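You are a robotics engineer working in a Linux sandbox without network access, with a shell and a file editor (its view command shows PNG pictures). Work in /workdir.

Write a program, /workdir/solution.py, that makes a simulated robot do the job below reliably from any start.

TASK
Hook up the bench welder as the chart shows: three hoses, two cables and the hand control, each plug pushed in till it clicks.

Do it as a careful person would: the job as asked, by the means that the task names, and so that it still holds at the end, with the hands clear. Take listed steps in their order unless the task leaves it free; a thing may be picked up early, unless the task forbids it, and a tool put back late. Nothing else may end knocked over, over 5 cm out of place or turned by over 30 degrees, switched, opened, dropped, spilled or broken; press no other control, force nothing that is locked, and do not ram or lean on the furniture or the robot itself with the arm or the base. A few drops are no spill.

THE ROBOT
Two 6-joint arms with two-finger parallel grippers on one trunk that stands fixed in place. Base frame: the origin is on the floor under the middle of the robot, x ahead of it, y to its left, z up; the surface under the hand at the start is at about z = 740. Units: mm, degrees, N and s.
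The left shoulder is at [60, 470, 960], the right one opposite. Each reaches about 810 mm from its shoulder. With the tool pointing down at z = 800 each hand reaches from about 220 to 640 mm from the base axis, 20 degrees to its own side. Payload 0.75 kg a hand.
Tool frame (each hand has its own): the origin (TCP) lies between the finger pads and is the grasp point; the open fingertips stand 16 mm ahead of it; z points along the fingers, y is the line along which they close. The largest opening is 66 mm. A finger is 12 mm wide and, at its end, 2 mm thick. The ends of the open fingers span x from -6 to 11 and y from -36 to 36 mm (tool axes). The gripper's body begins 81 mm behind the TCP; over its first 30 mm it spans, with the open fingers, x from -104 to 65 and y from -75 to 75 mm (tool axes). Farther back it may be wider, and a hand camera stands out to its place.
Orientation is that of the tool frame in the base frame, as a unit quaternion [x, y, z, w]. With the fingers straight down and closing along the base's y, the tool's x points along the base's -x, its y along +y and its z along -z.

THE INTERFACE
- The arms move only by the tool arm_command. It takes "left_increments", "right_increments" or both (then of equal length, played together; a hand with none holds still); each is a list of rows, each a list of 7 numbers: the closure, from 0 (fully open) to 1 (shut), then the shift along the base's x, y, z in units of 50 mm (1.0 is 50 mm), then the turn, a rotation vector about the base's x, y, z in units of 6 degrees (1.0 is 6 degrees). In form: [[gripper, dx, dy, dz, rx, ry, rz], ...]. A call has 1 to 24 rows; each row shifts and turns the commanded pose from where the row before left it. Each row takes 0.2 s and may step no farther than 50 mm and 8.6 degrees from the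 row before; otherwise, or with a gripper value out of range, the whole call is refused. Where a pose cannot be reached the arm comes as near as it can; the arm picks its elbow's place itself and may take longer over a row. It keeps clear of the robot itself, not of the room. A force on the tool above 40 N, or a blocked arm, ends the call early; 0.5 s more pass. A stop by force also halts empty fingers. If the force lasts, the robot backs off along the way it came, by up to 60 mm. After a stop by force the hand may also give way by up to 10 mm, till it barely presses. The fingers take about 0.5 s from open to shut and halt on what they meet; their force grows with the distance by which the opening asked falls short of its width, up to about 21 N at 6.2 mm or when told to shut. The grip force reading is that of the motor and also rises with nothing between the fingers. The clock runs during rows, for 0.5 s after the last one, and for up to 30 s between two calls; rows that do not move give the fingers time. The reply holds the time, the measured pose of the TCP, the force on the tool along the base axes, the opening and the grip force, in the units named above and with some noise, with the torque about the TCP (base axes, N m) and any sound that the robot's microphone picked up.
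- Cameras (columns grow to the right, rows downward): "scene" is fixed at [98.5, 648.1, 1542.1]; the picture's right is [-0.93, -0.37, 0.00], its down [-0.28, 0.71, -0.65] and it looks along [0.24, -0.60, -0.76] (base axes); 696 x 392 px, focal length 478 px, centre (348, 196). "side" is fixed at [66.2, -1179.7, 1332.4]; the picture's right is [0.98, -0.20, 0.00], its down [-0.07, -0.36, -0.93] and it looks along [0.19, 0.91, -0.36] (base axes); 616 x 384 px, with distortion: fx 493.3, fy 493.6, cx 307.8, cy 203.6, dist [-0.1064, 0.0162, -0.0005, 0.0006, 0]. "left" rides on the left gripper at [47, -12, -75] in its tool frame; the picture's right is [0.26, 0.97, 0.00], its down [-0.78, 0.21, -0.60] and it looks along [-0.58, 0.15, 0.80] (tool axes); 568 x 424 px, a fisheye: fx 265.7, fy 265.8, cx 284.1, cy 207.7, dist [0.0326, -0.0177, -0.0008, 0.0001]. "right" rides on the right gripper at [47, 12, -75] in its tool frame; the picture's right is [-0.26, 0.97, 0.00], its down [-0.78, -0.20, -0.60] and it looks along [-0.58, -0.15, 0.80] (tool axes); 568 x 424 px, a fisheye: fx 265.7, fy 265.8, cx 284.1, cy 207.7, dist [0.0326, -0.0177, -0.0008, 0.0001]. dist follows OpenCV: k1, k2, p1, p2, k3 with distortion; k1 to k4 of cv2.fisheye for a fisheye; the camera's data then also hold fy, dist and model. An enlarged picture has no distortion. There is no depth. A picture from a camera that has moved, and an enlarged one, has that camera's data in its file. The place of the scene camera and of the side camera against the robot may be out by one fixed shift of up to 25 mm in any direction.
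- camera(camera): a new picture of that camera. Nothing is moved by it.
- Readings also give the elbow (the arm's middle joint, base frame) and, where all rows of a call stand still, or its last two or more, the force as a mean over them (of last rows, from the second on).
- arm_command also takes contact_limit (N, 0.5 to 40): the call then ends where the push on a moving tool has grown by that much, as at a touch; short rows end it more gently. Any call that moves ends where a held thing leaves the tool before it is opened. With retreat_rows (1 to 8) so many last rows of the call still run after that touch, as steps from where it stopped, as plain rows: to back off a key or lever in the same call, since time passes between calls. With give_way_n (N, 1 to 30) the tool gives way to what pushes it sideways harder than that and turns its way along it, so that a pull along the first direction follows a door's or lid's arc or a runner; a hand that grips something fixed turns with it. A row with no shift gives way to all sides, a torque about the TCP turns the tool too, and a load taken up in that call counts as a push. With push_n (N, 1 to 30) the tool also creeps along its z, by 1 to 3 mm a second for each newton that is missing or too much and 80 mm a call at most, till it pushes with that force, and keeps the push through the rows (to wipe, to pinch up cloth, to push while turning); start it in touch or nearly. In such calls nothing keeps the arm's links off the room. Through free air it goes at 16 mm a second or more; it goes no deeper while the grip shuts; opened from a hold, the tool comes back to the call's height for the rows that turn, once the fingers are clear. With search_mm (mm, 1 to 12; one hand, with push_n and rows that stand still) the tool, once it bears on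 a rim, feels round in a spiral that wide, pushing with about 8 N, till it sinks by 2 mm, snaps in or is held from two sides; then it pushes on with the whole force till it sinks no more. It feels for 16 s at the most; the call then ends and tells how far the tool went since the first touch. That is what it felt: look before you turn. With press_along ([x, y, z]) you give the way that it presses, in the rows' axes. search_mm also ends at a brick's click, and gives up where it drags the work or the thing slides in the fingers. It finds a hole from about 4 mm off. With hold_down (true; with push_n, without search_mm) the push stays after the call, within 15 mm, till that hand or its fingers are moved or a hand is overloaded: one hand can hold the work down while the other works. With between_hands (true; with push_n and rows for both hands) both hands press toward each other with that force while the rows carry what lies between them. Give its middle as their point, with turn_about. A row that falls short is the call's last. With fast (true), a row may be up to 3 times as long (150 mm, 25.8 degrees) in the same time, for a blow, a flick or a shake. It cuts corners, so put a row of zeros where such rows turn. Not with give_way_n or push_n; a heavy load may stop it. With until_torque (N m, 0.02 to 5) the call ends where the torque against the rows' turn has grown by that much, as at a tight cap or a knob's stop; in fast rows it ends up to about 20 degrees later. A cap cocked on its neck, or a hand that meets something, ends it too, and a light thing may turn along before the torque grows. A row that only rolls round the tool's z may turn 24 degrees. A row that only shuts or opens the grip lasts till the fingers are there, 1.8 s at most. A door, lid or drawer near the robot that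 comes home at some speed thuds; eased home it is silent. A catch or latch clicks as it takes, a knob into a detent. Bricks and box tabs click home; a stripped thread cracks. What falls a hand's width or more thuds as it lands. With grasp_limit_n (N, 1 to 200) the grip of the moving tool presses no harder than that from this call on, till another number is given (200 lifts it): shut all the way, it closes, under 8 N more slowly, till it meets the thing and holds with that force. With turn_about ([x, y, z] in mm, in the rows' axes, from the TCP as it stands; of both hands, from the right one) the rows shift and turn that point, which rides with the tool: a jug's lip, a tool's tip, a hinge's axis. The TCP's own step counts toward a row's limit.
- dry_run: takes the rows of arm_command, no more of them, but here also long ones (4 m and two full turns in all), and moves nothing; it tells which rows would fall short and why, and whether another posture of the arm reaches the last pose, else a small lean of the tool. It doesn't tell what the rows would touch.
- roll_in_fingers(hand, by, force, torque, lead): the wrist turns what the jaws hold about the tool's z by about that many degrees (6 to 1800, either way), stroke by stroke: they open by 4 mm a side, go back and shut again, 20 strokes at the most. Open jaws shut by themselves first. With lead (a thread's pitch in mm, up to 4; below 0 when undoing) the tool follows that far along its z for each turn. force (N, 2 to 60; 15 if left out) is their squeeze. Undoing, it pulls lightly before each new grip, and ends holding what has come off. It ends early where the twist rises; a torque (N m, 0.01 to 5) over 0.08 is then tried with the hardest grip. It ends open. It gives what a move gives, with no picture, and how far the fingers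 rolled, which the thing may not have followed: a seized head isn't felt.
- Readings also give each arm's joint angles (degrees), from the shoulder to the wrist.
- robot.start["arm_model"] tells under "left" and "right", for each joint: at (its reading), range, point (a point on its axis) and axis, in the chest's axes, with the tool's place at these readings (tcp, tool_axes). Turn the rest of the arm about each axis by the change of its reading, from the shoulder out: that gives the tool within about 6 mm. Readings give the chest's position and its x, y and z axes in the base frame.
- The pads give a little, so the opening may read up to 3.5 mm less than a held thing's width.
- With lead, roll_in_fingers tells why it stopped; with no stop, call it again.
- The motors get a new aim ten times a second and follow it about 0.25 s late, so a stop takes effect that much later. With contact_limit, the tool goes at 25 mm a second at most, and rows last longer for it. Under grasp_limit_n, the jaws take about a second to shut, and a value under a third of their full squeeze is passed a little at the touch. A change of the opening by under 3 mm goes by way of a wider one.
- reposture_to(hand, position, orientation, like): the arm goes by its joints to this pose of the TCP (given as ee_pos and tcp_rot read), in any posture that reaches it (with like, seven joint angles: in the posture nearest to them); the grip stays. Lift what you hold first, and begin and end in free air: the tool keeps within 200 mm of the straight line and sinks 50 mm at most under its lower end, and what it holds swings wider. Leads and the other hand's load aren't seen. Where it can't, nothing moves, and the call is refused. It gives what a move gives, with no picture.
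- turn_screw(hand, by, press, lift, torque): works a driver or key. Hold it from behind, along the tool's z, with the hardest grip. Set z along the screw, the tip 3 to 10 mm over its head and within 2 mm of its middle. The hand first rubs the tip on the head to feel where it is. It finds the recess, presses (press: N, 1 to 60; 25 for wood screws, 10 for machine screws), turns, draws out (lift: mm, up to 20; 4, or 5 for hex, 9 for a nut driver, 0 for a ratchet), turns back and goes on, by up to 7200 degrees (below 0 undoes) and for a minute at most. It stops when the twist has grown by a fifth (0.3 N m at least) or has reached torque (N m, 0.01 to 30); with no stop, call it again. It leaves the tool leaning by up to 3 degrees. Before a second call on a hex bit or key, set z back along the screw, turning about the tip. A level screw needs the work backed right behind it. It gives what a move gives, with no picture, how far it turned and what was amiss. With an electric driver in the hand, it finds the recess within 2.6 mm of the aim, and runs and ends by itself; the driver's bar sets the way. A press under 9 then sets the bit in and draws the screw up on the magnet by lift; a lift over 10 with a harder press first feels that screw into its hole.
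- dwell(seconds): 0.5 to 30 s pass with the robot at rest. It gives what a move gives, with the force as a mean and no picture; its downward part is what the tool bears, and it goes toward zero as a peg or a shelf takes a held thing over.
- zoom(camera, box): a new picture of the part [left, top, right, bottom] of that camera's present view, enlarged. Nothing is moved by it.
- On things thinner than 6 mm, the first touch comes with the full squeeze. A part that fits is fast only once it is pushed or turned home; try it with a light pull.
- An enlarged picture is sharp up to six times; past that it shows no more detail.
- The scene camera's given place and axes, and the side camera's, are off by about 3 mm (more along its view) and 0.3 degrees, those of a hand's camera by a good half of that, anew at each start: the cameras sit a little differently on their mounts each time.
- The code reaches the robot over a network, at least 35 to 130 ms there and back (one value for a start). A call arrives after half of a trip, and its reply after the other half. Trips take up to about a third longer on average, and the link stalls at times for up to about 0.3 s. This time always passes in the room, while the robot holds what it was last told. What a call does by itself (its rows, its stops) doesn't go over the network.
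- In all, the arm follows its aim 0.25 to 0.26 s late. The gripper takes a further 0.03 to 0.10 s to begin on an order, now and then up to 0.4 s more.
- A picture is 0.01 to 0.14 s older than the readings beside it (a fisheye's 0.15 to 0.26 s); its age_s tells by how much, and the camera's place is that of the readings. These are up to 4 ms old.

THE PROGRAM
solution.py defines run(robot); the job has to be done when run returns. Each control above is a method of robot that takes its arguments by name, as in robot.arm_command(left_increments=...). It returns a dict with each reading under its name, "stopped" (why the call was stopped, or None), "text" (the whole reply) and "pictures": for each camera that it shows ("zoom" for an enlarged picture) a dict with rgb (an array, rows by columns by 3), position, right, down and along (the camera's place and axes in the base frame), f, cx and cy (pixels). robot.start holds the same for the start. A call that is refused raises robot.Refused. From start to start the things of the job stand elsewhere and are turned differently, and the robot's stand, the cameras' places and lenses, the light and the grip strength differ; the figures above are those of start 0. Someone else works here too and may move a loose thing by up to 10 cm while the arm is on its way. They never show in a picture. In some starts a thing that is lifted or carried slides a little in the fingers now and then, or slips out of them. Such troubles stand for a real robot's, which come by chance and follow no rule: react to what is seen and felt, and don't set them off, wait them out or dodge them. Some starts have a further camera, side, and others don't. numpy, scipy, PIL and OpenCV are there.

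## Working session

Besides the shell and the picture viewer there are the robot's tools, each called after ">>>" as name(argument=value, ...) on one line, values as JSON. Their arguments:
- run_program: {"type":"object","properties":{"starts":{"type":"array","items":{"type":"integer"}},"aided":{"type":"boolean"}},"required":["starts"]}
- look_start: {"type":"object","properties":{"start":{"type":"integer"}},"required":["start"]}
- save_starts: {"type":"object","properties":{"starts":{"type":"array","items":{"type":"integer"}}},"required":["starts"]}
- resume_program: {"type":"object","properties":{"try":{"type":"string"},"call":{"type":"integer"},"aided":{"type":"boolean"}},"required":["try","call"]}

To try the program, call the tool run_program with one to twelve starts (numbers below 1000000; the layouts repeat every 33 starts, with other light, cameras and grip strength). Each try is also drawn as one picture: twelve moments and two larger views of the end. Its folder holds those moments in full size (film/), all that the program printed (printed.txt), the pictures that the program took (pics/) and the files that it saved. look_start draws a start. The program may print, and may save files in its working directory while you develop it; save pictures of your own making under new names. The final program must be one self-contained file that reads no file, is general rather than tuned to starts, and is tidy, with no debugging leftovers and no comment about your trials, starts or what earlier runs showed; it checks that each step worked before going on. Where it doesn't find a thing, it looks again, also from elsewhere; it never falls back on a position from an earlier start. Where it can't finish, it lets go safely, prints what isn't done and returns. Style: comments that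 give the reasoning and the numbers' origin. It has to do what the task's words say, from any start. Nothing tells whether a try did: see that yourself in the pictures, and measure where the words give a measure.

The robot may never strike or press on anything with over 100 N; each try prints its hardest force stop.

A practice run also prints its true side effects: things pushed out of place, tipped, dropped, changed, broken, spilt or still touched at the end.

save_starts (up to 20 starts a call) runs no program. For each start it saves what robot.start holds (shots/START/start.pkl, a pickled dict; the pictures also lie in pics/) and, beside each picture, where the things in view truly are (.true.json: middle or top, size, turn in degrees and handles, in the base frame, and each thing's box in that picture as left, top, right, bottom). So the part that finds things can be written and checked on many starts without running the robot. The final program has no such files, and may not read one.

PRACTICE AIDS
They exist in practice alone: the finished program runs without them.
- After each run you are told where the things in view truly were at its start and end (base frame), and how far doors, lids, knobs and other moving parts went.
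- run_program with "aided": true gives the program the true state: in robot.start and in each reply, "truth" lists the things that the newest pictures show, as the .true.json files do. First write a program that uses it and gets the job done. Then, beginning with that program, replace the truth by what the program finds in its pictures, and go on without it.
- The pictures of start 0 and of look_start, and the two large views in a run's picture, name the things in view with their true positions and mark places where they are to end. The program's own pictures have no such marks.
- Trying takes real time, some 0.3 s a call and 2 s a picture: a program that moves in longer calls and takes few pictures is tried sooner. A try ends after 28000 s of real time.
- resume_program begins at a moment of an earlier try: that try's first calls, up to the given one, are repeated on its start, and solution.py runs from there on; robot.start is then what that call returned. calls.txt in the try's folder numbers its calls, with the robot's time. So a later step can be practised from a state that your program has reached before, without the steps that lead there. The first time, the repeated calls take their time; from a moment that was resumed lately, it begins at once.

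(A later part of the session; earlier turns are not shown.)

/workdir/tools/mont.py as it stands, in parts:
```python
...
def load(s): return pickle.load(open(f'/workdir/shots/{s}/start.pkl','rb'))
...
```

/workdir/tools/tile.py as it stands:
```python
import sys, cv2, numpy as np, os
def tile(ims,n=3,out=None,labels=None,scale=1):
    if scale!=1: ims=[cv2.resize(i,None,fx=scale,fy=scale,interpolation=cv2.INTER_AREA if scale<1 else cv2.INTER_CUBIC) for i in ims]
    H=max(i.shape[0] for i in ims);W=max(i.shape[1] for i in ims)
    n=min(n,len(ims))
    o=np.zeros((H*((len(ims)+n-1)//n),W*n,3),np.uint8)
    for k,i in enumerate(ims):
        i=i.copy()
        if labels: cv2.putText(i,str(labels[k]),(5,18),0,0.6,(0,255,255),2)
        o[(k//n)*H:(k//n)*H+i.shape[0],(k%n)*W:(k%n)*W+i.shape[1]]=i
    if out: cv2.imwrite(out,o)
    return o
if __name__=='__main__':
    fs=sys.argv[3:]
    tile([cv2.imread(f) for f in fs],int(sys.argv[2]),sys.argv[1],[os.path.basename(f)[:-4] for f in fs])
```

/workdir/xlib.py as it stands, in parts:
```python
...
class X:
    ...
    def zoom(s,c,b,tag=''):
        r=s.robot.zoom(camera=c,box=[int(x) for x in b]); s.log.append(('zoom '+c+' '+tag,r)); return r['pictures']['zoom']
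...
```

```bash
cd /workdir; ls runs; d=$(ls -d runs/*start0 | tail -1); cat $d/printed.txt | cut -c1-230; python3 - <<E
import sys,glob,cv2; sys.path.insert(0,'tools')
from tile import tile
fs=sorted(glob.glob('$d/pics/*zoom.png'))
tile([cv2.imread(f) for f in fs],7,'v/a.png',[f[-12:-9] for f in fs],0.5)
E
```

```text
003_start0
004_start0
005_start0
006_start0
006_start14
006_start5
t: 3.6
left_ee_pos: [299.5, 379.1, 957.7]
left_tcp_rot: [0.002, 0.941, 0.001, 0.339]
left_contact_force: [4.4, -4.5, 0.3]
left_moment: [-0.14, -0.16, -0.17]
left_opening: 66.3
left_finger_force: 0.0
left_joint angles: [39.0, -35.9, 0.0, 150.8, 140.7, -39.3, -116.1]
left_elbow: [-37.4, 551.2, 1240.3]
right_ee_pos: [262.6, -122.4, 1074.0]
right_tcp_rot: [0.0, 1.0, -0.007, -0.002]
right_contact_force: [1.8, 0.2, 0.4]
right_moment: [0.0, 0.06, 0.01]
right_opening: 66.0
right_finger_force: 0.1
right_joint angles: [59.9, 9.1, 0.0, 75.7, -0.2, 96.0, 59.8]
right_elbow: [109.8, -379.1, 1244.9]
chest position: [-0.0, 0.1, 959.9]
chest axes: [[1.0, 0.0, 0.0], [0.0, 1.0, 0.0], [0.0, 0.0, 1.0]]
t: 7.1
left_ee_pos: [299.0, 379.7, 957.0]
left_tcp_rot: [0.003, 0.941, 0.002, 0.338]
left_contact_force: [4.2, -2.2, 0.2]
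left_moment: [-0.15, -0.12, -0.15]
left_opening: 66.3
left_finger_force: 0.1
left_joint angles: [39.0, -35.9, 0.0, 150.9, 140.9, -39.4, -116.3]
left_elbow: [-37.4, 551.2, 1240.3]
right_ee_pos: [299.9, -379.6, 958.0]
right_tcp_rot: [-0.002, 0.941, -0.001, 0.339]
right_contact_force: [3.7, 1.4, 0.2]
right_moment: [0.13, -0.17, 0.19]
right_opening: 66.0
right_finger_force: 0.0
right_joint angles: [38.9, -35.9, 0.0, 150.8, 140.7, -39.3, -116.2]
right_elbow: [-39.6, -550.8, 1237.9]
chest position: [-0.0, 0.1, 959.9]
chest axes: [[1.0, 0.0, 0.0], [0.0, 1.0, 0.0], [0.0, 0.0, 1.0]]
 left t 8.6 p [318.  423.7 912.6] err [-17.83 -46.3   45.57] rerr [2.51 3.62 7.04] F [0.7 0.1 3.9] q [  10.7  -32.     0.   160.7  175.4   -8.2 -172. ] op 66.3 0.1 None {}
 left t 10.2 p [308.6 394.3 900.1] err [-21.03 -41.85  40.44] rerr [3.07 4.69 7.2 ] F [-4.45  2.68 -1.34] q [  25.5  -27.5    0.   157.7  141.7  -18.2 -116.9] op 66.3 0.0 None {}
 left t 11.7 p [330.9 362.2 883.6] err [-21.85 -40.11  41.31] rerr [2.77 4.47 7.43] F [-3.62  4.   -0.06] q [ 35.6 -14.8   0.  154.5 103.4 -21.1 -75.6] op 66.3 0.1 None {}
 left t 13.2 p [309.8 328.7 859.4] err [-21.94 -39.76  41.36] rerr [3.49 3.99 6.92] F [-3.89  4.36 -0.45] q [ 44.1  -8.2   0.  150.2 121.1 -25.  -82.6] op 66.3 0.0 None {}
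 left t 15.1 p [334.2 293.8 869. ] err [-18.33 -40.82  42.18] rerr [1.73 2.55 8.43] F [-2.4   5.13  1.85] q [ 57.8   4.7   0.  140.7 108.  -46.7 -63.9] op 66.3 0.2 None {}
 left t 16.9 p [330.7 258.7 878.1] err [-20.04 -42.07  35.63] rerr [4.67 2.35 7.22] F [-0.2  -0.26 -5.83] q [ 56.6   4.3   0.  131.  130.1 -45.8 -94.9] op 66.3 0.1 None {}
 left t 18.6 p [317.2 226.3 856.7] err [-18.92 -40.62  39.75] rerr [2.29 3.47 7.58] F [-2.56  6.25  1.63] q [ 65.   11.8   0.  129.8 119.7 -48.7 -61.8] op 66.3 0.0 None {}
 left t 20.2 p [345.  191.3 851.6] err [-19.21 -41.78  39.22] rerr [3.28 4.78 6.95] F [-3.84  5.74  1.77] q [ 58.6  12.9   0.  125.7 121.6 -35.  -66.4] op 66.3 0.0 None {}
 left t 21.9 p [325.3 157.3 900. ] err [-19.59 -41.93  38.84] rerr [3.51 3.08 7.71] F [-3.19  6.94  0.4 ] q [ 66.1  16.6   0.  107.3 139.2 -62.5 -87.6] op 66.3 0.2 None {}
 left t 23.4 p [316.7 124.4 880.3] err [-18.96 -40.98  39.65] rerr [3.66 3.19 7.32] F [-2.56  8.19  0.72] q [ 68.3  24.5   0.   98.4 142.9 -67.1 -83.7] op 66.3 0.0 None {}
 left t 25.5 p [329.1  88.6 888.9] err [-18.73 -42.94  31.67] rerr [4.41 4.53 7.2 ] F [ 3.54 -9.99 -3.66] q [ 68.5  18.5   0.  109.2 126.5 -43.5 -78.7] op 66.3 0.0 None {}
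 left t 27.6 p [288.6  55.6 899.4] err [-17.11 -42.09  38.09] rerr [2.1  4.02 7.42] F [-1.47  9.52  0.44] q [ 77.6  31.2   0.   86.6 135.8 -74.8 -68.9] op 66.3 0.0 None {}
 left t 29.3 p [301.3  20.4 848. ] err [-17.88 -43.45  37.57] rerr [2.81 2.78 7.98] F [-2.78 10.5   2.33] q [ 76.9  42.9   0.   75.7 136.3 -74.3 -79.3] op 66.3 0.0 None {}
 left t 30.8 p [303.4 -14.3 859.4] err [-16.33 -44.3   36.49] rerr [2.59 2.55 7.88] F [-2.11 13.06  1.46] q [ 77.9  50.2   0.   60.  136.4 -82.7 -86. ] op 66.3 0.0 None {}
 left t 35.1 p [ 282.5  334.3 1000.8] err [-17.5 -45.7  40.8] rerr [3.03 3.67 7.45] F [ 2.99 -5.05  1.64] q [  56.5  -29.2    0.   136.7  141.6  -63.1 -102.3] op 66.3 0.0 None {}
 right t 37.2 p [ 309.7 -419.1  839.1] err [-0.84  0.9   0.17] rerr [0.17 0.15 0.43] F [1.84 0.49 2.19] q [ 29.   -8.4   0.  163.1  72.6 -23.7 -37.3] op 66.0 0.1 None {}
 right t 38.8 p [ 302.1 -386.1  849.9] err [ 0.39 -0.72 -0.51] rerr [0.11 0.56 0.24] F [2.85 0.02 1.26] q [ 43.4  -7.8   0.  164.3  73.4 -33.3 -21.8] op 66.0 0.0 None {}
 right t 40.5 p [ 341.2 -354.5  821.8] err [-5.02 -3.73 -2.93] rerr [-0.43  0.5  -0.12] F [-4.92 -2.98  1.4 ] q [ 34.6   3.    0.  152.8  69.6 -20.1 -30.2] op 66.0 0.0 None {}
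 right t 42.3 p [ 303.4 -317.   855.2] err [-0.99 -0.85 -4.33] rerr [-0.33  0.68 -0.04] F [ 5.13  4.97 -3.56] q [ 47.5  -7.6   0.  155.1  92.6 -22.4 -67.3] op 66.0 0.1 None {}
 right t 44.0 p [ 342.7 -283.2  816.4] err [-5.69 -1.66 -4.31] rerr [-0.42  0.85  0.21] F [-3.69 -4.08  1.79] q [ 47.3   9.8   0.  140.5 105.1 -24.8 -72.1] op 66.0 0.0 None {}
 right t 45.7 p [ 328.  -247.9  815. ] err [-1.48 -0.98 -1.36] rerr [ 0.22  0.47 -0.17] F [1.06 0.91 3.39] q [ 56.1  12.6   0.  140.7  91.6 -29.6 -38.8] op 66.0 0.0 None {}
 right t 47.2 p [ 343.6 -218.4  830.4] err [-2.17 -6.09 -5.47] rerr [-0.4   0.79 -0.2 ] F [-2.43 -5.97  2.76] q [ 60.1  16.1   0.  131.3 104.6 -38.6 -42.8] op 66.0 0.0 None {}
 right t 49.3 p [ 322.7 -180.7  838.2] err [-1.23 -3.01 -4.42] rerr [-0.52  0.68 -0.67] F [1.62 3.1  0.13] q [ 66.6  16.3   0.  133.   91.8 -39.2 -51.3] op 66.0 0.0 None {}
 right t 50.8 p [ 313.5 -150.4  809.4] err [-4.48 -7.32 -4.99] rerr [-1.05  0.33 -0.21] F [-2.64 -5.58  4.06] q [ 67.4  21.8   0.  129.7  88.  -34.  -39.1] op 66.0 0.0 None {}
 right t 52.3 p [ 306.3 -112.5  827.5] err [-2.71 -4.04 -5.07] rerr [-0.67  0.49  0.16] F [-2.   -6.97  2.38] q [ 72.2  24.3   0.  116.8 113.4 -43.1 -61. ] op 66.0 0.1 None {}
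 right t 54.0 p [338.3 -78.2 855.3] err [-2.76 -4.35 -5.08] rerr [-0.69  0.5   0.32] F [-3.6  -8.65  1.54] q [ 69.1  29.    0.   98.1 132.1 -53.9 -76.8] op 66.0 0.1 None {}
 right t 55.9 p [325.3 -42.8 813.1] err [-0.44 -3.57 -3.48] rerr [-0.22  0.29 -0.63] F [0.15 0.58 3.87] q [ 70.5  33.9   0.   98.8 126.9 -42.4 -84.1] op 66.0 0.0 None {}
 right t 58.0 p [320.2  -9.5 836.7] err [-1.71 -4.88 -7.9 ] rerr [-1.14  0.31  0.01] F [ -1.99 -10.42   2.24] q [ 75.9  42.4   0.   80.5 128.8 -64.2 -61.9] op 66.0 0.1 None {}
 right t 59.5 p [350.9  26.6 836.8] err [-2.25 -3.4  -9.02] rerr [-0.73  0.5   0.08] F [ -3.36 -13.04   2.14] q [ 73.3  52.1   0.   60.3 134.1 -71.3 -78.1] op 66.0 0.0 None {}
 right t 64.2 p [ 297.9 -382.2  957.2] err [-2.1 -2.2 -2.8] rerr [-0.39  0.74 -0.26] F [3.49 4.66 2.03] q [  38.8  -36.3    0.   151.   141.1  -40.  -116.3] op 66.0 0.0 None {}
```

View /workdir/v/a.png

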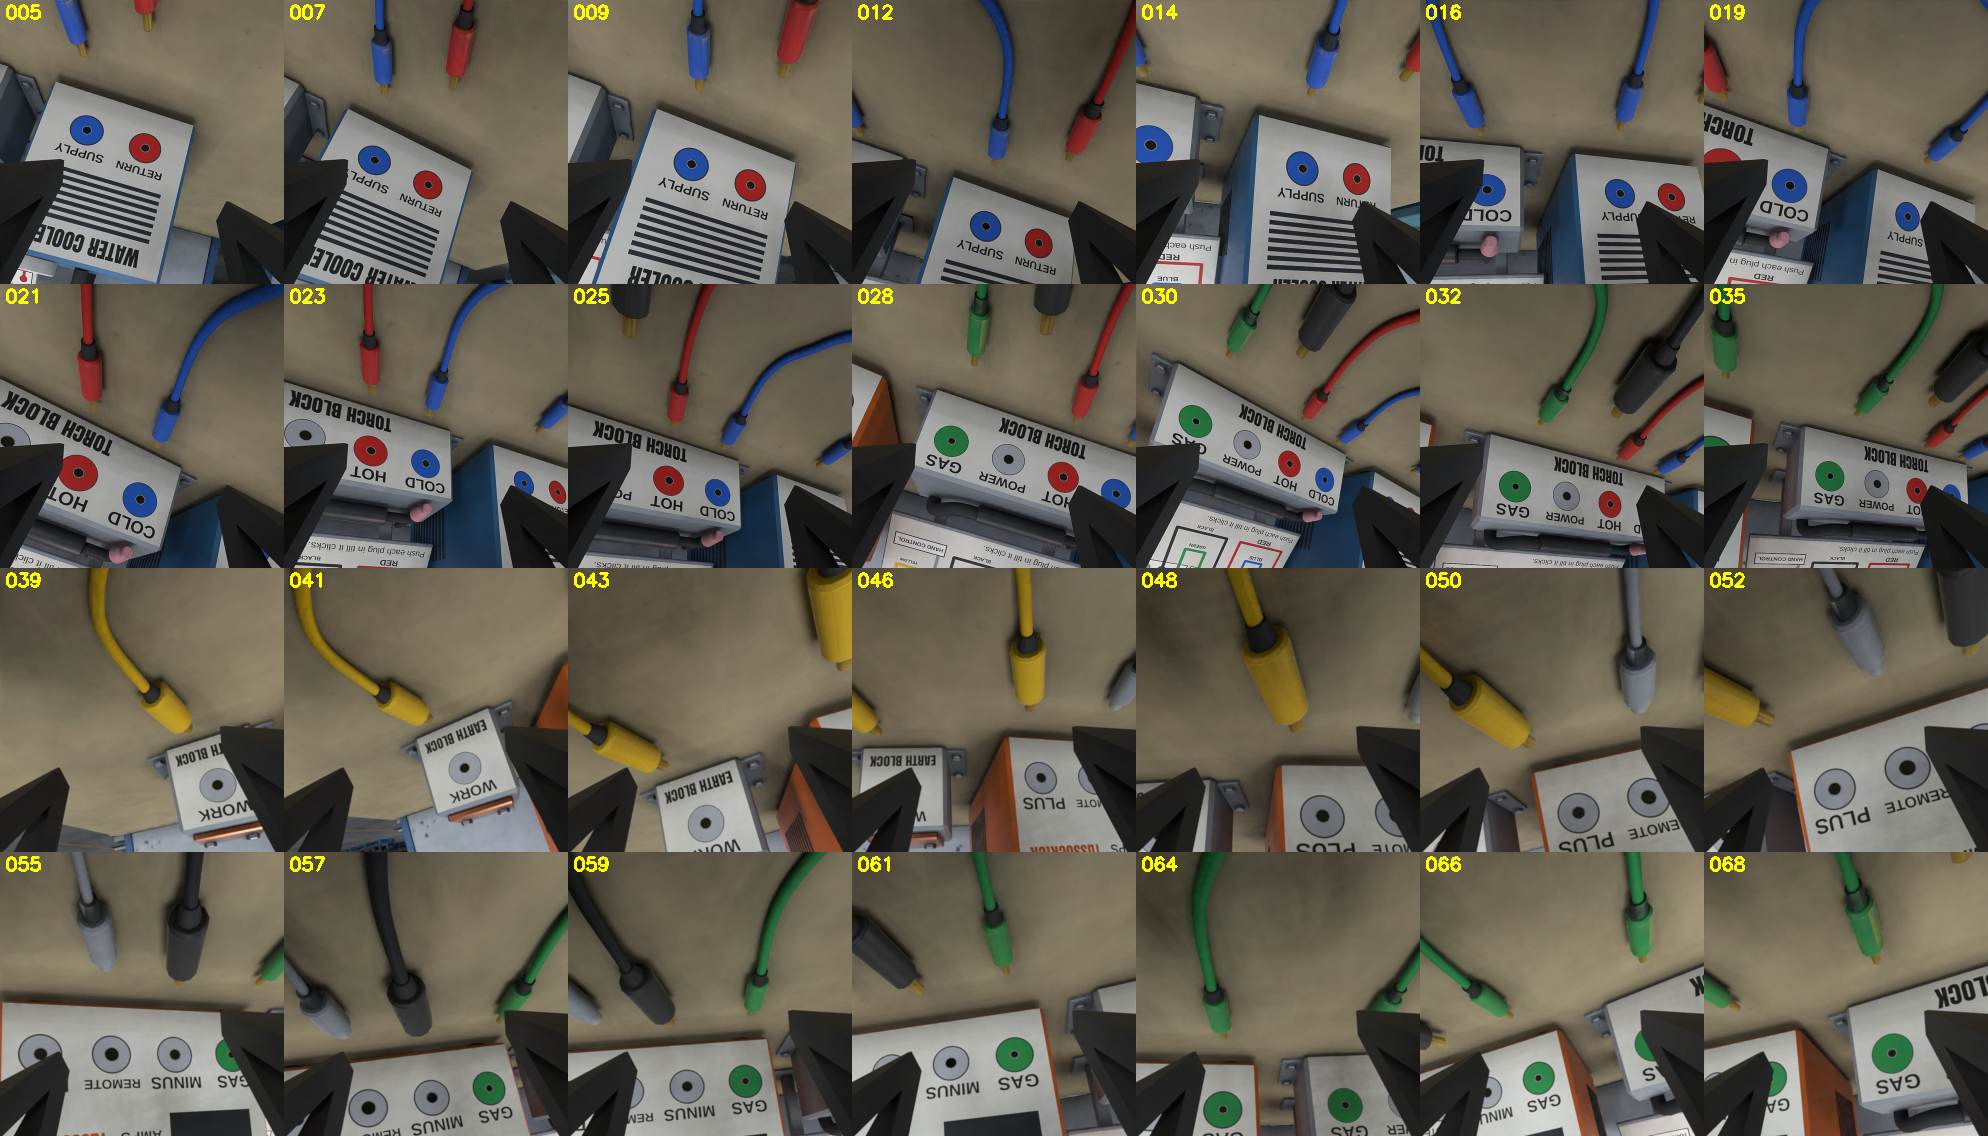

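```bash
cd /workdir; cat > tools/rings0.py <<'E'
import numpy as np, cv2, pickle, sys
from scipy import ndimage as ndi
def samp(img,xy):
    xy=xy.astype(np.float32)
    return np.stack([ndi.map_coordinates(img[...,c],[xy[...,1],xy[...,0]],order=1,mode='constant',cval=np.nan) for c in range(img.shape[2])],-1)
def ell_res(e,P):
    (cx,cy),(a,b),t=e; t=np.radians(t); d=P-[cx,cy]
    u=d@[np.cos(t),np.sin(t)]/(a/2); v=d@[-np.sin(t),np.cos(t)]/(b/2)
    return (np.hypot(u,v)-1)*np.sqrt(a*b)/2
def find_rings(rgb):
    img=cv2.GaussianBlur(rgb.astype(np.float32),(0,0),0.7)
    V=img.max(2)
    bg=cv2.morphologyEx(V,cv2.MORPH_CLOSE,np.ones((71,71),np.uint8))
    m=(V<0.42*bg).astype(np.uint8)
    out=[]
    for c in cv2.findContours(m,cv2.RETR_LIST,cv2.CHAIN_APPROX_NONE)[0]:
        if len(c)<10 or len(c)>260: continue
        e=cv2.fitEllipse(c); (cx,cy),(a,b),t=e
        if min(a,b)<3 or max(a,b)>2.2*min(a,b) or abs(ell_res(e,c[:,0])).max()>0.9+0.04*a: continue
        if not(0<=cx<m.shape[1] and 0<=cy<m.shape[0]) or not m[int(cy),int(cx)]: continue
        t=np.radians(t); A=np.array([[np.cos(t),-np.sin(t)],[np.sin(t),np.cos(t)]])@np.diag([a/2+.5,b/2+.5])
        th=np.arange(72)*np.pi/36; D=np.c_[np.cos(th),np.sin(th)]@A.T
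        r0=np.sqrt(a*b)/2+.5
        k=np.arange(1.7,7.5,0.3/r0)
        S=samp(img,np.array([cx,cy])+D[:,None]*k[None,:,None])
        col=np.nanmedian(S[:,(k<2.1)].reshape(-1,3),0)
        if not np.isfinite(col).all() or col.max()<2*V[int(cy),int(cx)]: continue
        dev=np.nan_to_num(np.abs(S-col).max(2),nan=999)>0.2*col.max()
        g=np.gradient(np.nan_to_num(S.min(2)),axis=1)
        P=[]
        for i in range(72):
            j=np.argmax(dev[i])
            if j<2: continue
            w=int((0.09*k[j]*r0+2.5)/0.3)
            if j+w+2>=len(k) or not np.isfinite(S[i,j+w+1,0]): continue
            jj=j+np.argmax(g[i,j:j+w])
            if S[i,j+w].min()<0.9*col.max(): continue
            sl=slice(max(jj-4,0),jj+5); ww=np.clip(g[i,sl]-0.5*g[i,jj],0,None)
            if ww.sum()<=0: continue
            P.append([cx,cy]+D[i]*(ww@k[sl])/ww.sum())
        P=np.array(P,np.float32)
        if len(P)<36: continue
        ok=np.ones(len(P),bool)
        for tol in (6,3,1.5,0.8,0.6):
            if ok.sum()<30: break
            E=cv2.fitEllipse(P[ok]); ok=np.abs(ell_res(E,P))<tol
        if ok.sum()<36 or np.hypot(E[0][0]-cx,E[0][1]-cy)>0.12*min(E[1]): continue
        out.append(dict(E=E,P=P[ok],hole=e,col=col,ratio=np.sqrt((a+1)*(b+1)/E[1][0]/E[1][1]),rms=ell_res(E,P[ok]).std()))
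    return out
def colname(c):
    r,g,b=c
    if min(c)>0.65*max(c): return 'grey'
    return ['red','green','blue'][int(np.argmax(c))]
if __name__=='__main__':
    from tile import tile
    L=pickle.load(open(sys.argv[1],'rb')); ims=[]
    for t,r in L:
        if 'zoom' in r['pictures']:
            p=r['pictures']['zoom']; R=find_rings(p['rgb']); im=p['rgb'][...,::-1].copy()
            for x in R:
                cv2.ellipse(im,x['E'],(0,255,255),2)
            print([(colname(x['col']),len(x['P']),round(x['ratio'],3),round(x['rms'],2)) for x in R])
            ims.append(im)
    tile(ims,7,'/workdir/v/a.png',None,0.5)
E
cd tools; python3 -W ignore rings0.py ../runs/006_start5/log.pkl | sed 's/np.float64//g'
```

```text
[('red', 72, (0.236), (0.07)), ('blue', 56, (0.235), (0.06))]
[('red', 72, (0.232), (0.06)), ('blue', 55, (0.233), (0.06))]
[('red', 72, (0.234), (0.06)), ('blue', 72, (0.237), (0.06))]
[('red', 72, (0.232), (0.06)), ('blue', 72, (0.237), (0.06))]
[('red', 72, (0.232), (0.06)), ('blue', 72, (0.24), (0.07))]
[('blue', 72, (0.237), (0.07)), ('blue', 72, (0.24), (0.07)), ('red', 72, (0.229), (0.06))]
[('red', 72, (0.234), (0.07)), ('blue', 72, (0.24), (0.06)), ('blue', 55, (0.235), (0.06))]
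[('blue', 72, (0.24), (0.06)), ('blue', 72, (0.235), (0.06)), ('red', 51, (0.23), (0.06))]
[('blue', 72, (0.238), (0.06)), ('blue', 72, (0.236), (0.06)), ('red', 42, (0.226), (0.07))]
[('red', 46, (0.22), (0.06)), ('blue', 72, (0.237), (0.06)), ('blue', 72, (0.234), (0.07)), ('red', 72, (0.234), (0.06))]
[('red', 72, (0.235), (0.06)), ('grey', 72, (0.288), (0.11)), ('green', 72, (0.194), (0.07))]
[('blue', 66, (0.231), (0.07)), ('blue', 72, (0.231), (0.06)), ('red', 72, (0.233), (0.06)), ('grey', 72, (0.292), (0.1))]
[('blue', 72, (0.233), (0.06)), ('red', 72, (0.232), (0.07)), ('grey', 72, (0.291), (0.1)), ('green', 72, (0.193), (0.07))]
[('blue', 72, (0.231), (0.06)), ('red', 72, (0.23), (0.06)), ('grey', 72, (0.291), (0.1)), ('green', 72, (0.197), (0.07))]
[('grey', 70, (0.279), (0.14))]
[('grey', 69, (0.274), (0.15))]
[('grey', 68, (0.275), (0.16))]
[('grey', 50, (0.276), (0.16)), ('grey', 72, (0.285), (0.07)), ('grey', 72, (0.342), (0.07))]
[('grey', 44, (0.286), (0.06)), ('grey', 50, (0.35), (0.04))]
[('grey', 72, (0.286), (0.05)), ('grey', 72, (0.35), (0.06))]
[('grey', 65, (0.268), (0.12)), ('grey', 72, (0.287), (0.06)), ('grey', 72, (0.344), (0.05))]
[('grey', 72, (0.345), (0.06)), ('grey', 72, (0.288), (0.06)), ('green', 72, (0.194), (0.06))]
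[('grey', 72, (0.342), (0.05)), ('grey', 72, (0.286), (0.07)), ('green', 72, (0.194), (0.06))]
[('grey', 72, (0.34), (0.07)), ('grey', 72, (0.283), (0.07)), ('green', 72, (0.196), (0.06))]
[('grey', 72, (0.341), (0.08)), ('grey', 72, (0.284), (0.07)), ('green', 72, (0.195), (0.04))]
[('green', 42, (0.19), (0.06)), ('grey', 47, (0.282), (0.1))]
[('grey', 72, (0.337), (0.08)), ('grey', 72, (0.278), (0.07)), ('green', 72, (0.187), (0.05))]
[('grey', 72, (0.282), (0.07)), ('green', 72, (0.188), (0.06)), ('green', 72, (0.191), (0.05))]
```

View /workdir/v/a.png

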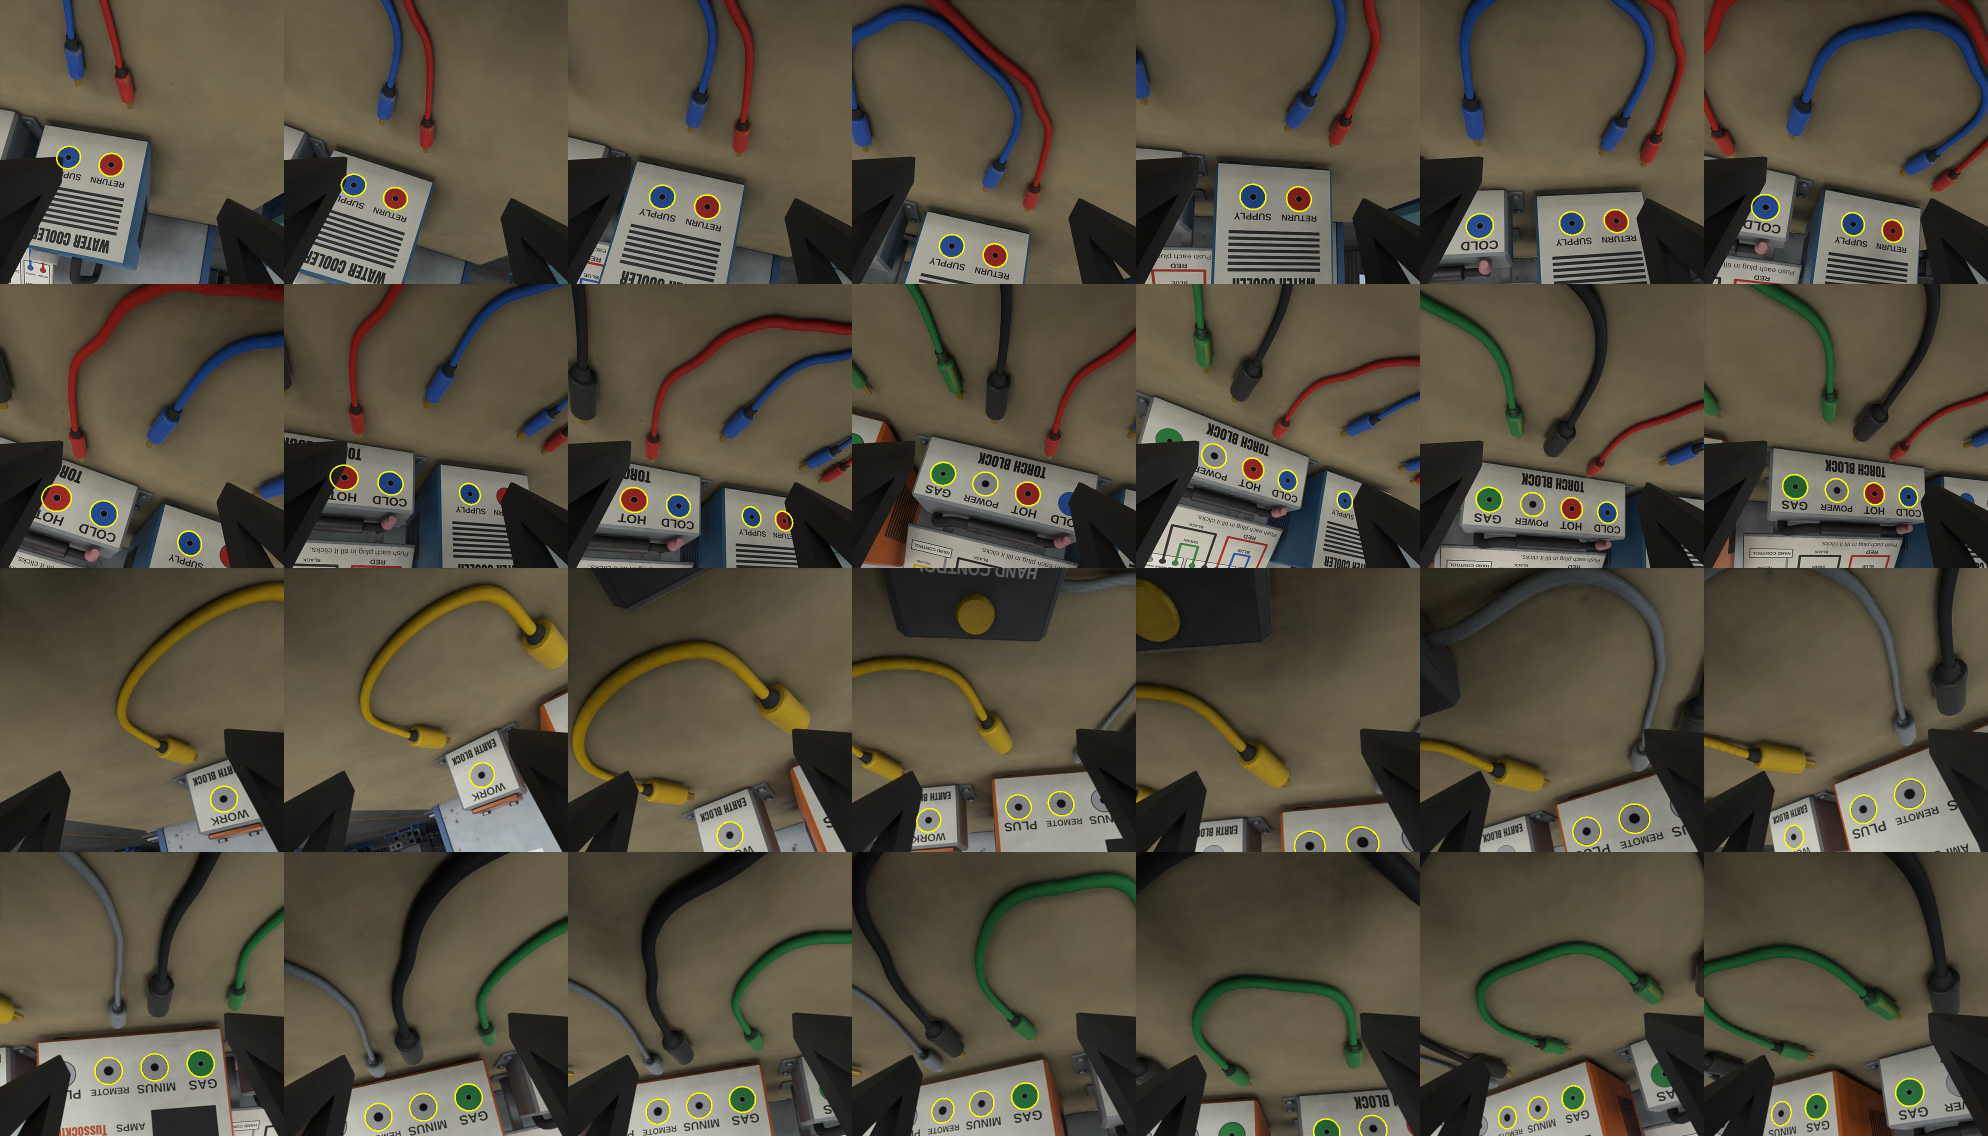

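```bash
cd /workdir/tools; cat > ba0.py <<'E'
import numpy as np, pickle, sys, cv2, warnings
warnings.simplefilter('ignore')
from rings0 import *
from kin2 import *
from scipy.optimize import least_squares
np.set_printoptions(precision=2,suppress=True,linewidth=220)
def load(fn):
    L=pickle.load(open(fn,'rb')); V=[]; last=None
    for t,r in L:
        if 'left_ee_pos' in r: last=r
        if 'zoom' in r['pictures'] and t.split()[1] in('left','right'):
            h=t.split()[1]; p=r['pictures']['zoom']
            Rc=Rot.from_matrix(np.c_[p['right'],p['down'],p['along']]).as_matrix()
            v=dict(h=h,pc=p['position'],Rc=Rc,pic=p,p=np.array(last[h+'_ee_pos']),R=Rot.from_quat(last[h+'_tcp_rot']).as_matrix(),qr=np.array(last[h+'_joint angles'])[[0,1,3,4,5,6]],F=np.array(last.get(h+'_mean force',last[h+'_contact_force'])),M=np.array(last[h+'_moment']))
            v['rings']=find_rings(p['rgb'])
            for x in v['rings']:
                x['ray']=np.c_[(x['P']-[p['cx']-.5,p['cy']-.5])/p['f'],np.ones(len(x['P']))]
                u=x['ray']/np.linalg.norm(x['ray'],axis=1)[:,None]
                c=np.r_[(np.array(x['E'][0])-[p['cx'],p['cy']])/p['f'],1];c/=np.linalg.norm(c)
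                x['pos']=v['pc']+Rc@c*16/np.sin(np.arccos(u@c).max())
            V.append(v)
    return V
if __name__=='__main__':
  for s in (0,5,14):
    V=load(f'../runs/006_start{s}/log.pkl'); pickle.dump(V,open(f'/tmp/V{s}.pkl','wb'))
    print(s)
    for v in V:
        if s==0: print(v['h'], v['R'].T@(v['pc']-v['p']), (v['R'].T@v['Rc']).ravel())
    for v in V: print(v['h'],[(colname(x['col']),round(float(x['ratio']),2),*[int(a) for a in x['pos']]) for x in v['rings']])
E
python3 ba0.py
```

```text
0
left [ 46.6  -12.14 -75.81] [ 0.25 -0.78 -0.58  0.97  0.2   0.15 -0.   -0.6   0.8 ]
left [ 46.6  -11.91 -76.09] [ 0.26 -0.78 -0.58  0.97  0.21  0.15  0.   -0.6   0.8 ]
left [ 46.38 -11.95 -76.  ] [ 0.26 -0.78 -0.58  0.97  0.21  0.15 -0.   -0.6   0.8 ]
left [ 46.61 -12.55 -76.05] [ 0.25 -0.78 -0.58  0.97  0.2   0.15 -0.   -0.6   0.8 ]
left [ 46.6  -12.28 -75.37] [ 0.25 -0.78 -0.58  0.97  0.2   0.15 -0.   -0.6   0.8 ]
left [ 46.51 -12.14 -75.79] [ 0.26 -0.78 -0.58  0.97  0.21  0.15 -0.   -0.6   0.8 ]
left [ 46.42 -11.97 -75.49] [ 0.25 -0.78 -0.58  0.97  0.2   0.15 -0.   -0.6   0.8 ]
left [ 46.52 -12.25 -75.94] [ 0.25 -0.78 -0.58  0.97  0.2   0.15  0.   -0.6   0.8 ]
left [ 46.68 -11.92 -75.88] [ 0.26 -0.78 -0.58  0.97  0.2   0.15  0.   -0.6   0.8 ]
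left [ 46.42 -12.11 -75.84] [ 0.25 -0.78 -0.58  0.97  0.21  0.15  0.   -0.6   0.8 ]
left [ 46.93 -12.21 -75.71] [ 0.26 -0.78 -0.58  0.97  0.21  0.15 -0.   -0.6   0.8 ]
left [ 46.33 -12.1  -75.69] [ 0.25 -0.78 -0.58  0.97  0.2   0.15  0.   -0.6   0.8 ]
left [ 46.81 -11.91 -75.67] [ 0.25 -0.78 -0.58  0.97  0.2   0.15  0.   -0.6   0.8 ]
left [ 46.64 -12.18 -75.7 ] [ 0.26 -0.78 -0.58  0.97  0.2   0.15 -0.   -0.6   0.8 ]
right [ 47.63  12.89 -74.49] [-0.26 -0.78 -0.58  0.97 -0.21 -0.15  0.   -0.6   0.8 ]
right [ 48.33  13.01 -74.3 ] [-0.26 -0.78 -0.58  0.97 -0.21 -0.15  0.   -0.6   0.8 ]
right [ 47.77  12.9  -74.15] [-0.26 -0.78 -0.58  0.97 -0.21 -0.15 -0.   -0.6   0.8 ]
right [ 47.54  13.08 -74.16] [-0.26 -0.78 -0.58  0.97 -0.21 -0.15  0.   -0.6   0.8 ]
right [ 47.69  12.97 -74.2 ] [-0.26 -0.78 -0.58  0.97 -0.21 -0.15 -0.   -0.6   0.8 ]
right [ 47.77  12.86 -74.47] [-0.26 -0.78 -0.58  0.97 -0.2  -0.15  0.   -0.6   0.8 ]
right [ 47.78  13.17 -74.48] [-0.26 -0.78 -0.58  0.97 -0.21 -0.15  0.   -0.6   0.8 ]
right [ 47.5   13.13 -74.2 ] [-0.26 -0.78 -0.58  0.97 -0.21 -0.15 -0.   -0.6   0.8 ]
right [ 47.62  12.74 -74.14] [-0.26 -0.78 -0.58  0.97 -0.21 -0.15 -0.   -0.6   0.8 ]
right [ 47.71  12.77 -74.27] [-0.26 -0.78 -0.58  0.97 -0.21 -0.15  0.   -0.6   0.8 ]
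right [ 47.73  13.17 -74.31] [-0.26 -0.78 -0.58  0.97 -0.21 -0.15  0.   -0.6   0.8 ]
right [ 47.54  12.77 -74.3 ] [-0.26 -0.78 -0.58  0.97 -0.2  -0.15  0.   -0.6   0.8 ]
right [ 47.87  13.13 -74.73] [-0.26 -0.78 -0.58  0.97 -0.21 -0.15 -0.   -0.6   0.8 ]
right [ 47.54  13.21 -74.68] [-0.26 -0.78 -0.58  0.97 -0.21 -0.15  0.   -0.6   0.8 ]
left [('red', 0.23, 447, 412, 808), ('blue', 0.23, 443, 355, 806)]
left [('red', 0.23, 445, 406, 807), ('blue', 0.23, 439, 349, 806)]
left [('red', 0.24, 449, 407, 804), ('blue', 0.23, 443, 350, 802)]
left [('red', 0.23, 452, 402, 803), ('blue', 0.24, 445, 344, 802)]
left [('red', 0.23, 450, 404, 803), ('blue', 0.24, 445, 346, 800)]
left [('red', 0.23, 455, 399, 804), ('blue', 0.24, 450, 341, 802), ('blue', 0.23, 446, 218, 800)]
left [('blue', 0.23, 450, 339, 802), ('blue', 0.23, 445, 215, 797)]
left [('blue', 0.23, 454, 212, 801), ('red', 0.24, 449, 158, 800)]
left [('red', 0.22, 459, 388, 809), ('blue', 0.22, 458, 335, 804), ('blue', 0.23, 450, 206, 804), ('red', 0.24, 446, 152, 802), ('grey', 0.29, 441, 98, 801)]
left [('blue', 0.23, 453, 201, 802), ('red', 0.24, 449, 147, 800)]
left [('blue', 0.23, 461, 208, 806), ('red', 0.23, 457, 152, 804), ('grey', 0.29, 451, 96, 803), ('green', 0.19, 449, 42, 800)]
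left [('blue', 0.22, 452, 197, 805), ('red', 0.23, 449, 142, 803), ('grey', 0.29, 442, 87, 802), ('green', 0.19, 440, 33, 799)]
left [('red', 0.23, 456, 139, 799), ('grey', 0.29, 451, 83, 797), ('green', 0.19, 447, 29, 794)]
left [('red', 0.23, 459, 137, 800), ('grey', 0.29, 451, 79, 799), ('green', 0.19, 449, 26, 796)]
right [('grey', 0.28, 450, -396, 806)]
right [('grey', 0.27, 444, -390, 807)]
right [('grey', 0.28, 449, -390, 802)]
right [('grey', 0.28, 427, -264, 804)]
right [('grey', 0.28, 431, -260, 799)]
right [('grey', 0.29, 426, -256, 800), ('grey', 0.34, 437, -202, 801)]
right [('grey', 0.29, 427, -252, 800), ('grey', 0.34, 436, -198, 802)]
right [('grey', 0.28, 440, -144, 804), ('grey', 0.34, 429, -196, 802)]
right [('grey', 0.34, 425, -195, 798), ('grey', 0.28, 438, -143, 800), ('green', 0.19, 451, -89, 801)]
right [('grey', 0.28, 434, -142, 801), ('green', 0.19, 448, -89, 802)]
right [('grey', 0.28, 437, -139, 801), ('green', 0.18, 449, -86, 802)]
right [('green', 0.19, 441, -86, 798), ('green', 0.19, 459, 19, 799)]
right [('green', 0.18, 444, -81, 800)]
right [('green', 0.19, 454, 28, 802)]
5
left [('red', 0.24, 530, 369, 793), ('blue', 0.23, 538, 311, 793)]
left [('red', 0.23, 526, 373, 797), ('blue', 0.23, 535, 317, 795)]
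left [('red', 0.23, 534, 377, 804), ('blue', 0.24, 544, 320, 802)]
left [('red', 0.23, 530, 373, 799), ('blue', 0.24, 536, 316, 798)]
left [('red', 0.23, 528, 372, 802), ('blue', 0.24, 535, 316, 800)]
left [('blue', 0.24, 532, 199, 796), ('blue', 0.24, 531, 310, 797), ('red', 0.23, 525, 367, 798)]
left [('red', 0.23, 524, 366, 800), ('blue', 0.24, 531, 310, 799), ('blue', 0.24, 529, 198, 798)]
left [('blue', 0.24, 537, 306, 798), ('blue', 0.24, 533, 193, 799), ('red', 0.23, 537, 138, 798)]
left [('blue', 0.24, 524, 299, 796), ('blue', 0.24, 520, 186, 797), ('red', 0.23, 524, 132, 796)]
left [('red', 0.22, 516, 350, 797), ('blue', 0.24, 522, 295, 795), ('blue', 0.23, 520, 181, 795), ('red', 0.23, 521, 127, 795)]
left [('red', 0.23, 531, 132, 799), ('grey', 0.29, 529, 77, 800), ('green', 0.19, 539, 22, 796)]
left [('blue', 0.23, 516, 291, 798), ('blue', 0.23, 514, 178, 797), ('red', 0.23, 516, 124, 795), ('grey', 0.29, 513, 69, 796)]
left [('blue', 0.23, 519, 175, 792), ('red', 0.23, 521, 120, 791), ('grey', 0.29, 517, 64, 791), ('green', 0.19, 524, 11, 789)]
left [('blue', 0.23, 517, 170, 792), ('red', 0.23, 518, 115, 790), ('grey', 0.29, 516, 59, 790), ('green', 0.2, 522, 7, 788)]
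right [('grey', 0.28, 542, -395, 801)]
right [('grey', 0.27, 537, -387, 801)]
right [('grey', 0.27, 548, -393, 798)]
right [('grey', 0.28, 542, -388, 807), ('grey', 0.29, 514, -272, 805), ('grey', 0.34, 512, -219, 805)]
right [('grey', 0.29, 525, -270, 802), ('grey', 0.35, 525, -216, 803)]
right [('grey', 0.29, 523, -264, 798), ('grey', 0.35, 520, -210, 799)]
right [('grey', 0.27, 555, -372, 802), ('grey', 0.29, 528, -260, 803), ('grey', 0.34, 524, -207, 804)]
right [('grey', 0.34, 519, -204, 801), ('grey', 0.29, 515, -150, 802), ('green', 0.19, 514, -97, 803)]
right [('grey', 0.34, 521, -203, 797), ('grey', 0.29, 516, -149, 798), ('green', 0.19, 516, -96, 799)]
right [('grey', 0.34, 526, -198, 804), ('grey', 0.28, 523, -145, 806), ('green', 0.2, 523, -91, 807)]
right [('grey', 0.34, 538, -202, 814), ('grey', 0.28, 538, -149, 815), ('green', 0.2, 539, -95, 816)]
right [('green', 0.19, 547, 20, 813), ('grey', 0.28, 539, 74, 815)]
right [('grey', 0.34, 534, -192, 812), ('grey', 0.28, 532, -139, 814), ('green', 0.19, 536, -88, 815)]
right [('grey', 0.28, 539, -144, 816), ('green', 0.19, 540, -91, 817), ('green', 0.19, 556, 20, 821)]
14
left [('red', 0.23, 494, 361, 801), ('blue', 0.24, 495, 303, 799)]
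left [('red', 0.23, 493, 362, 802), ('blue', 0.24, 494, 303, 799)]
left [('red', 0.23, 493, 361, 802), ('blue', 0.24, 494, 303, 799)]
left [('red', 0.22, 490, 356, 801), ('blue', 0.23, 490, 299, 799)]
left [('red', 0.23, 490, 360, 797)]
left [('blue', 0.24, 491, 296, 797), ('red', 0.23, 492, 353, 799)]
left [('red', 0.23, 492, 352, 798), ('blue', 0.24, 489, 294, 796)]
left [('red', 0.23, 502, 349, 802), ('blue', 0.24, 497, 291, 801)]
left [('red', 0.22, 491, 343, 801), ('blue', 0.23, 490, 287, 799)]
left [('red', 0.22, 492, 338, 799), ('blue', 0.24, 492, 283, 796), ('blue', 0.23, 482, 163, 795)]
left [('blue', 0.24, 503, 288, 805), ('blue', 0.23, 495, 166, 802), ('red', 0.22, 492, 111, 801), ('grey', 0.28, 485, 58, 801), ('green', 0.19, 491, 0, 795)]
left [('blue', 0.24, 490, 280, 800), ('blue', 0.23, 482, 160, 797), ('red', 0.23, 478, 105, 796), ('grey', 0.28, 472, 52, 795)]
left [('blue', 0.24, 488, 157, 794), ('grey', 0.27, 475, 48, 792)]
left [('blue', 0.23, 496, 276, 799), ('blue', 0.23, 489, 154, 795), ('red', 0.23, 485, 99, 793), ('grey', 0.28, 476, 44, 794)]
right [('grey', 0.28, 486, -468, 811)]
right [('grey', 0.28, 482, -463, 813)]
right [('grey', 0.29, 504, -335, 809)]
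right [('grey', 0.29, 489, -339, 808), ('grey', 0.35, 496, -286, 808), ('green', 0.16, 511, -178, 807), ('grey', 0.29, 502, -233, 807)]
right [('grey', 0.29, 489, -333, 803), ('grey', 0.35, 497, -279, 802), ('grey', 0.29, 505, -225, 800)]
right [('grey', 0.35, 495, -276, 806), ('grey', 0.29, 502, -222, 806)]
right [('grey', 0.29, 486, -327, 804), ('grey', 0.35, 491, -273, 804), ('grey', 0.29, 497, -220, 804)]
right [('grey', 0.29, 490, -218, 808), ('green', 0.2, 498, -165, 808)]
right [('grey', 0.28, 490, -216, 805), ('green', 0.2, 496, -162, 806), ('green', 0.19, 508, -59, 808)]
right [('green', 0.19, 488, -162, 802), ('green', 0.19, 499, -59, 802)]
right [('green', 0.19, 486, -157, 797), ('green', 0.19, 496, -52, 796)]
right [('green', 0.19, 491, -52, 796), ('grey', 0.29, 496, 2, 795), ('red', 0.23, 505, 58, 794)]
right [('green', 0.19, 477, -152, 796), ('green', 0.19, 486, -47, 795), ('grey', 0.29, 488, 7, 796)]
right [('green', 0.19, 484, -40, 794), ('grey', 0.29, 487, 15, 794)]
```

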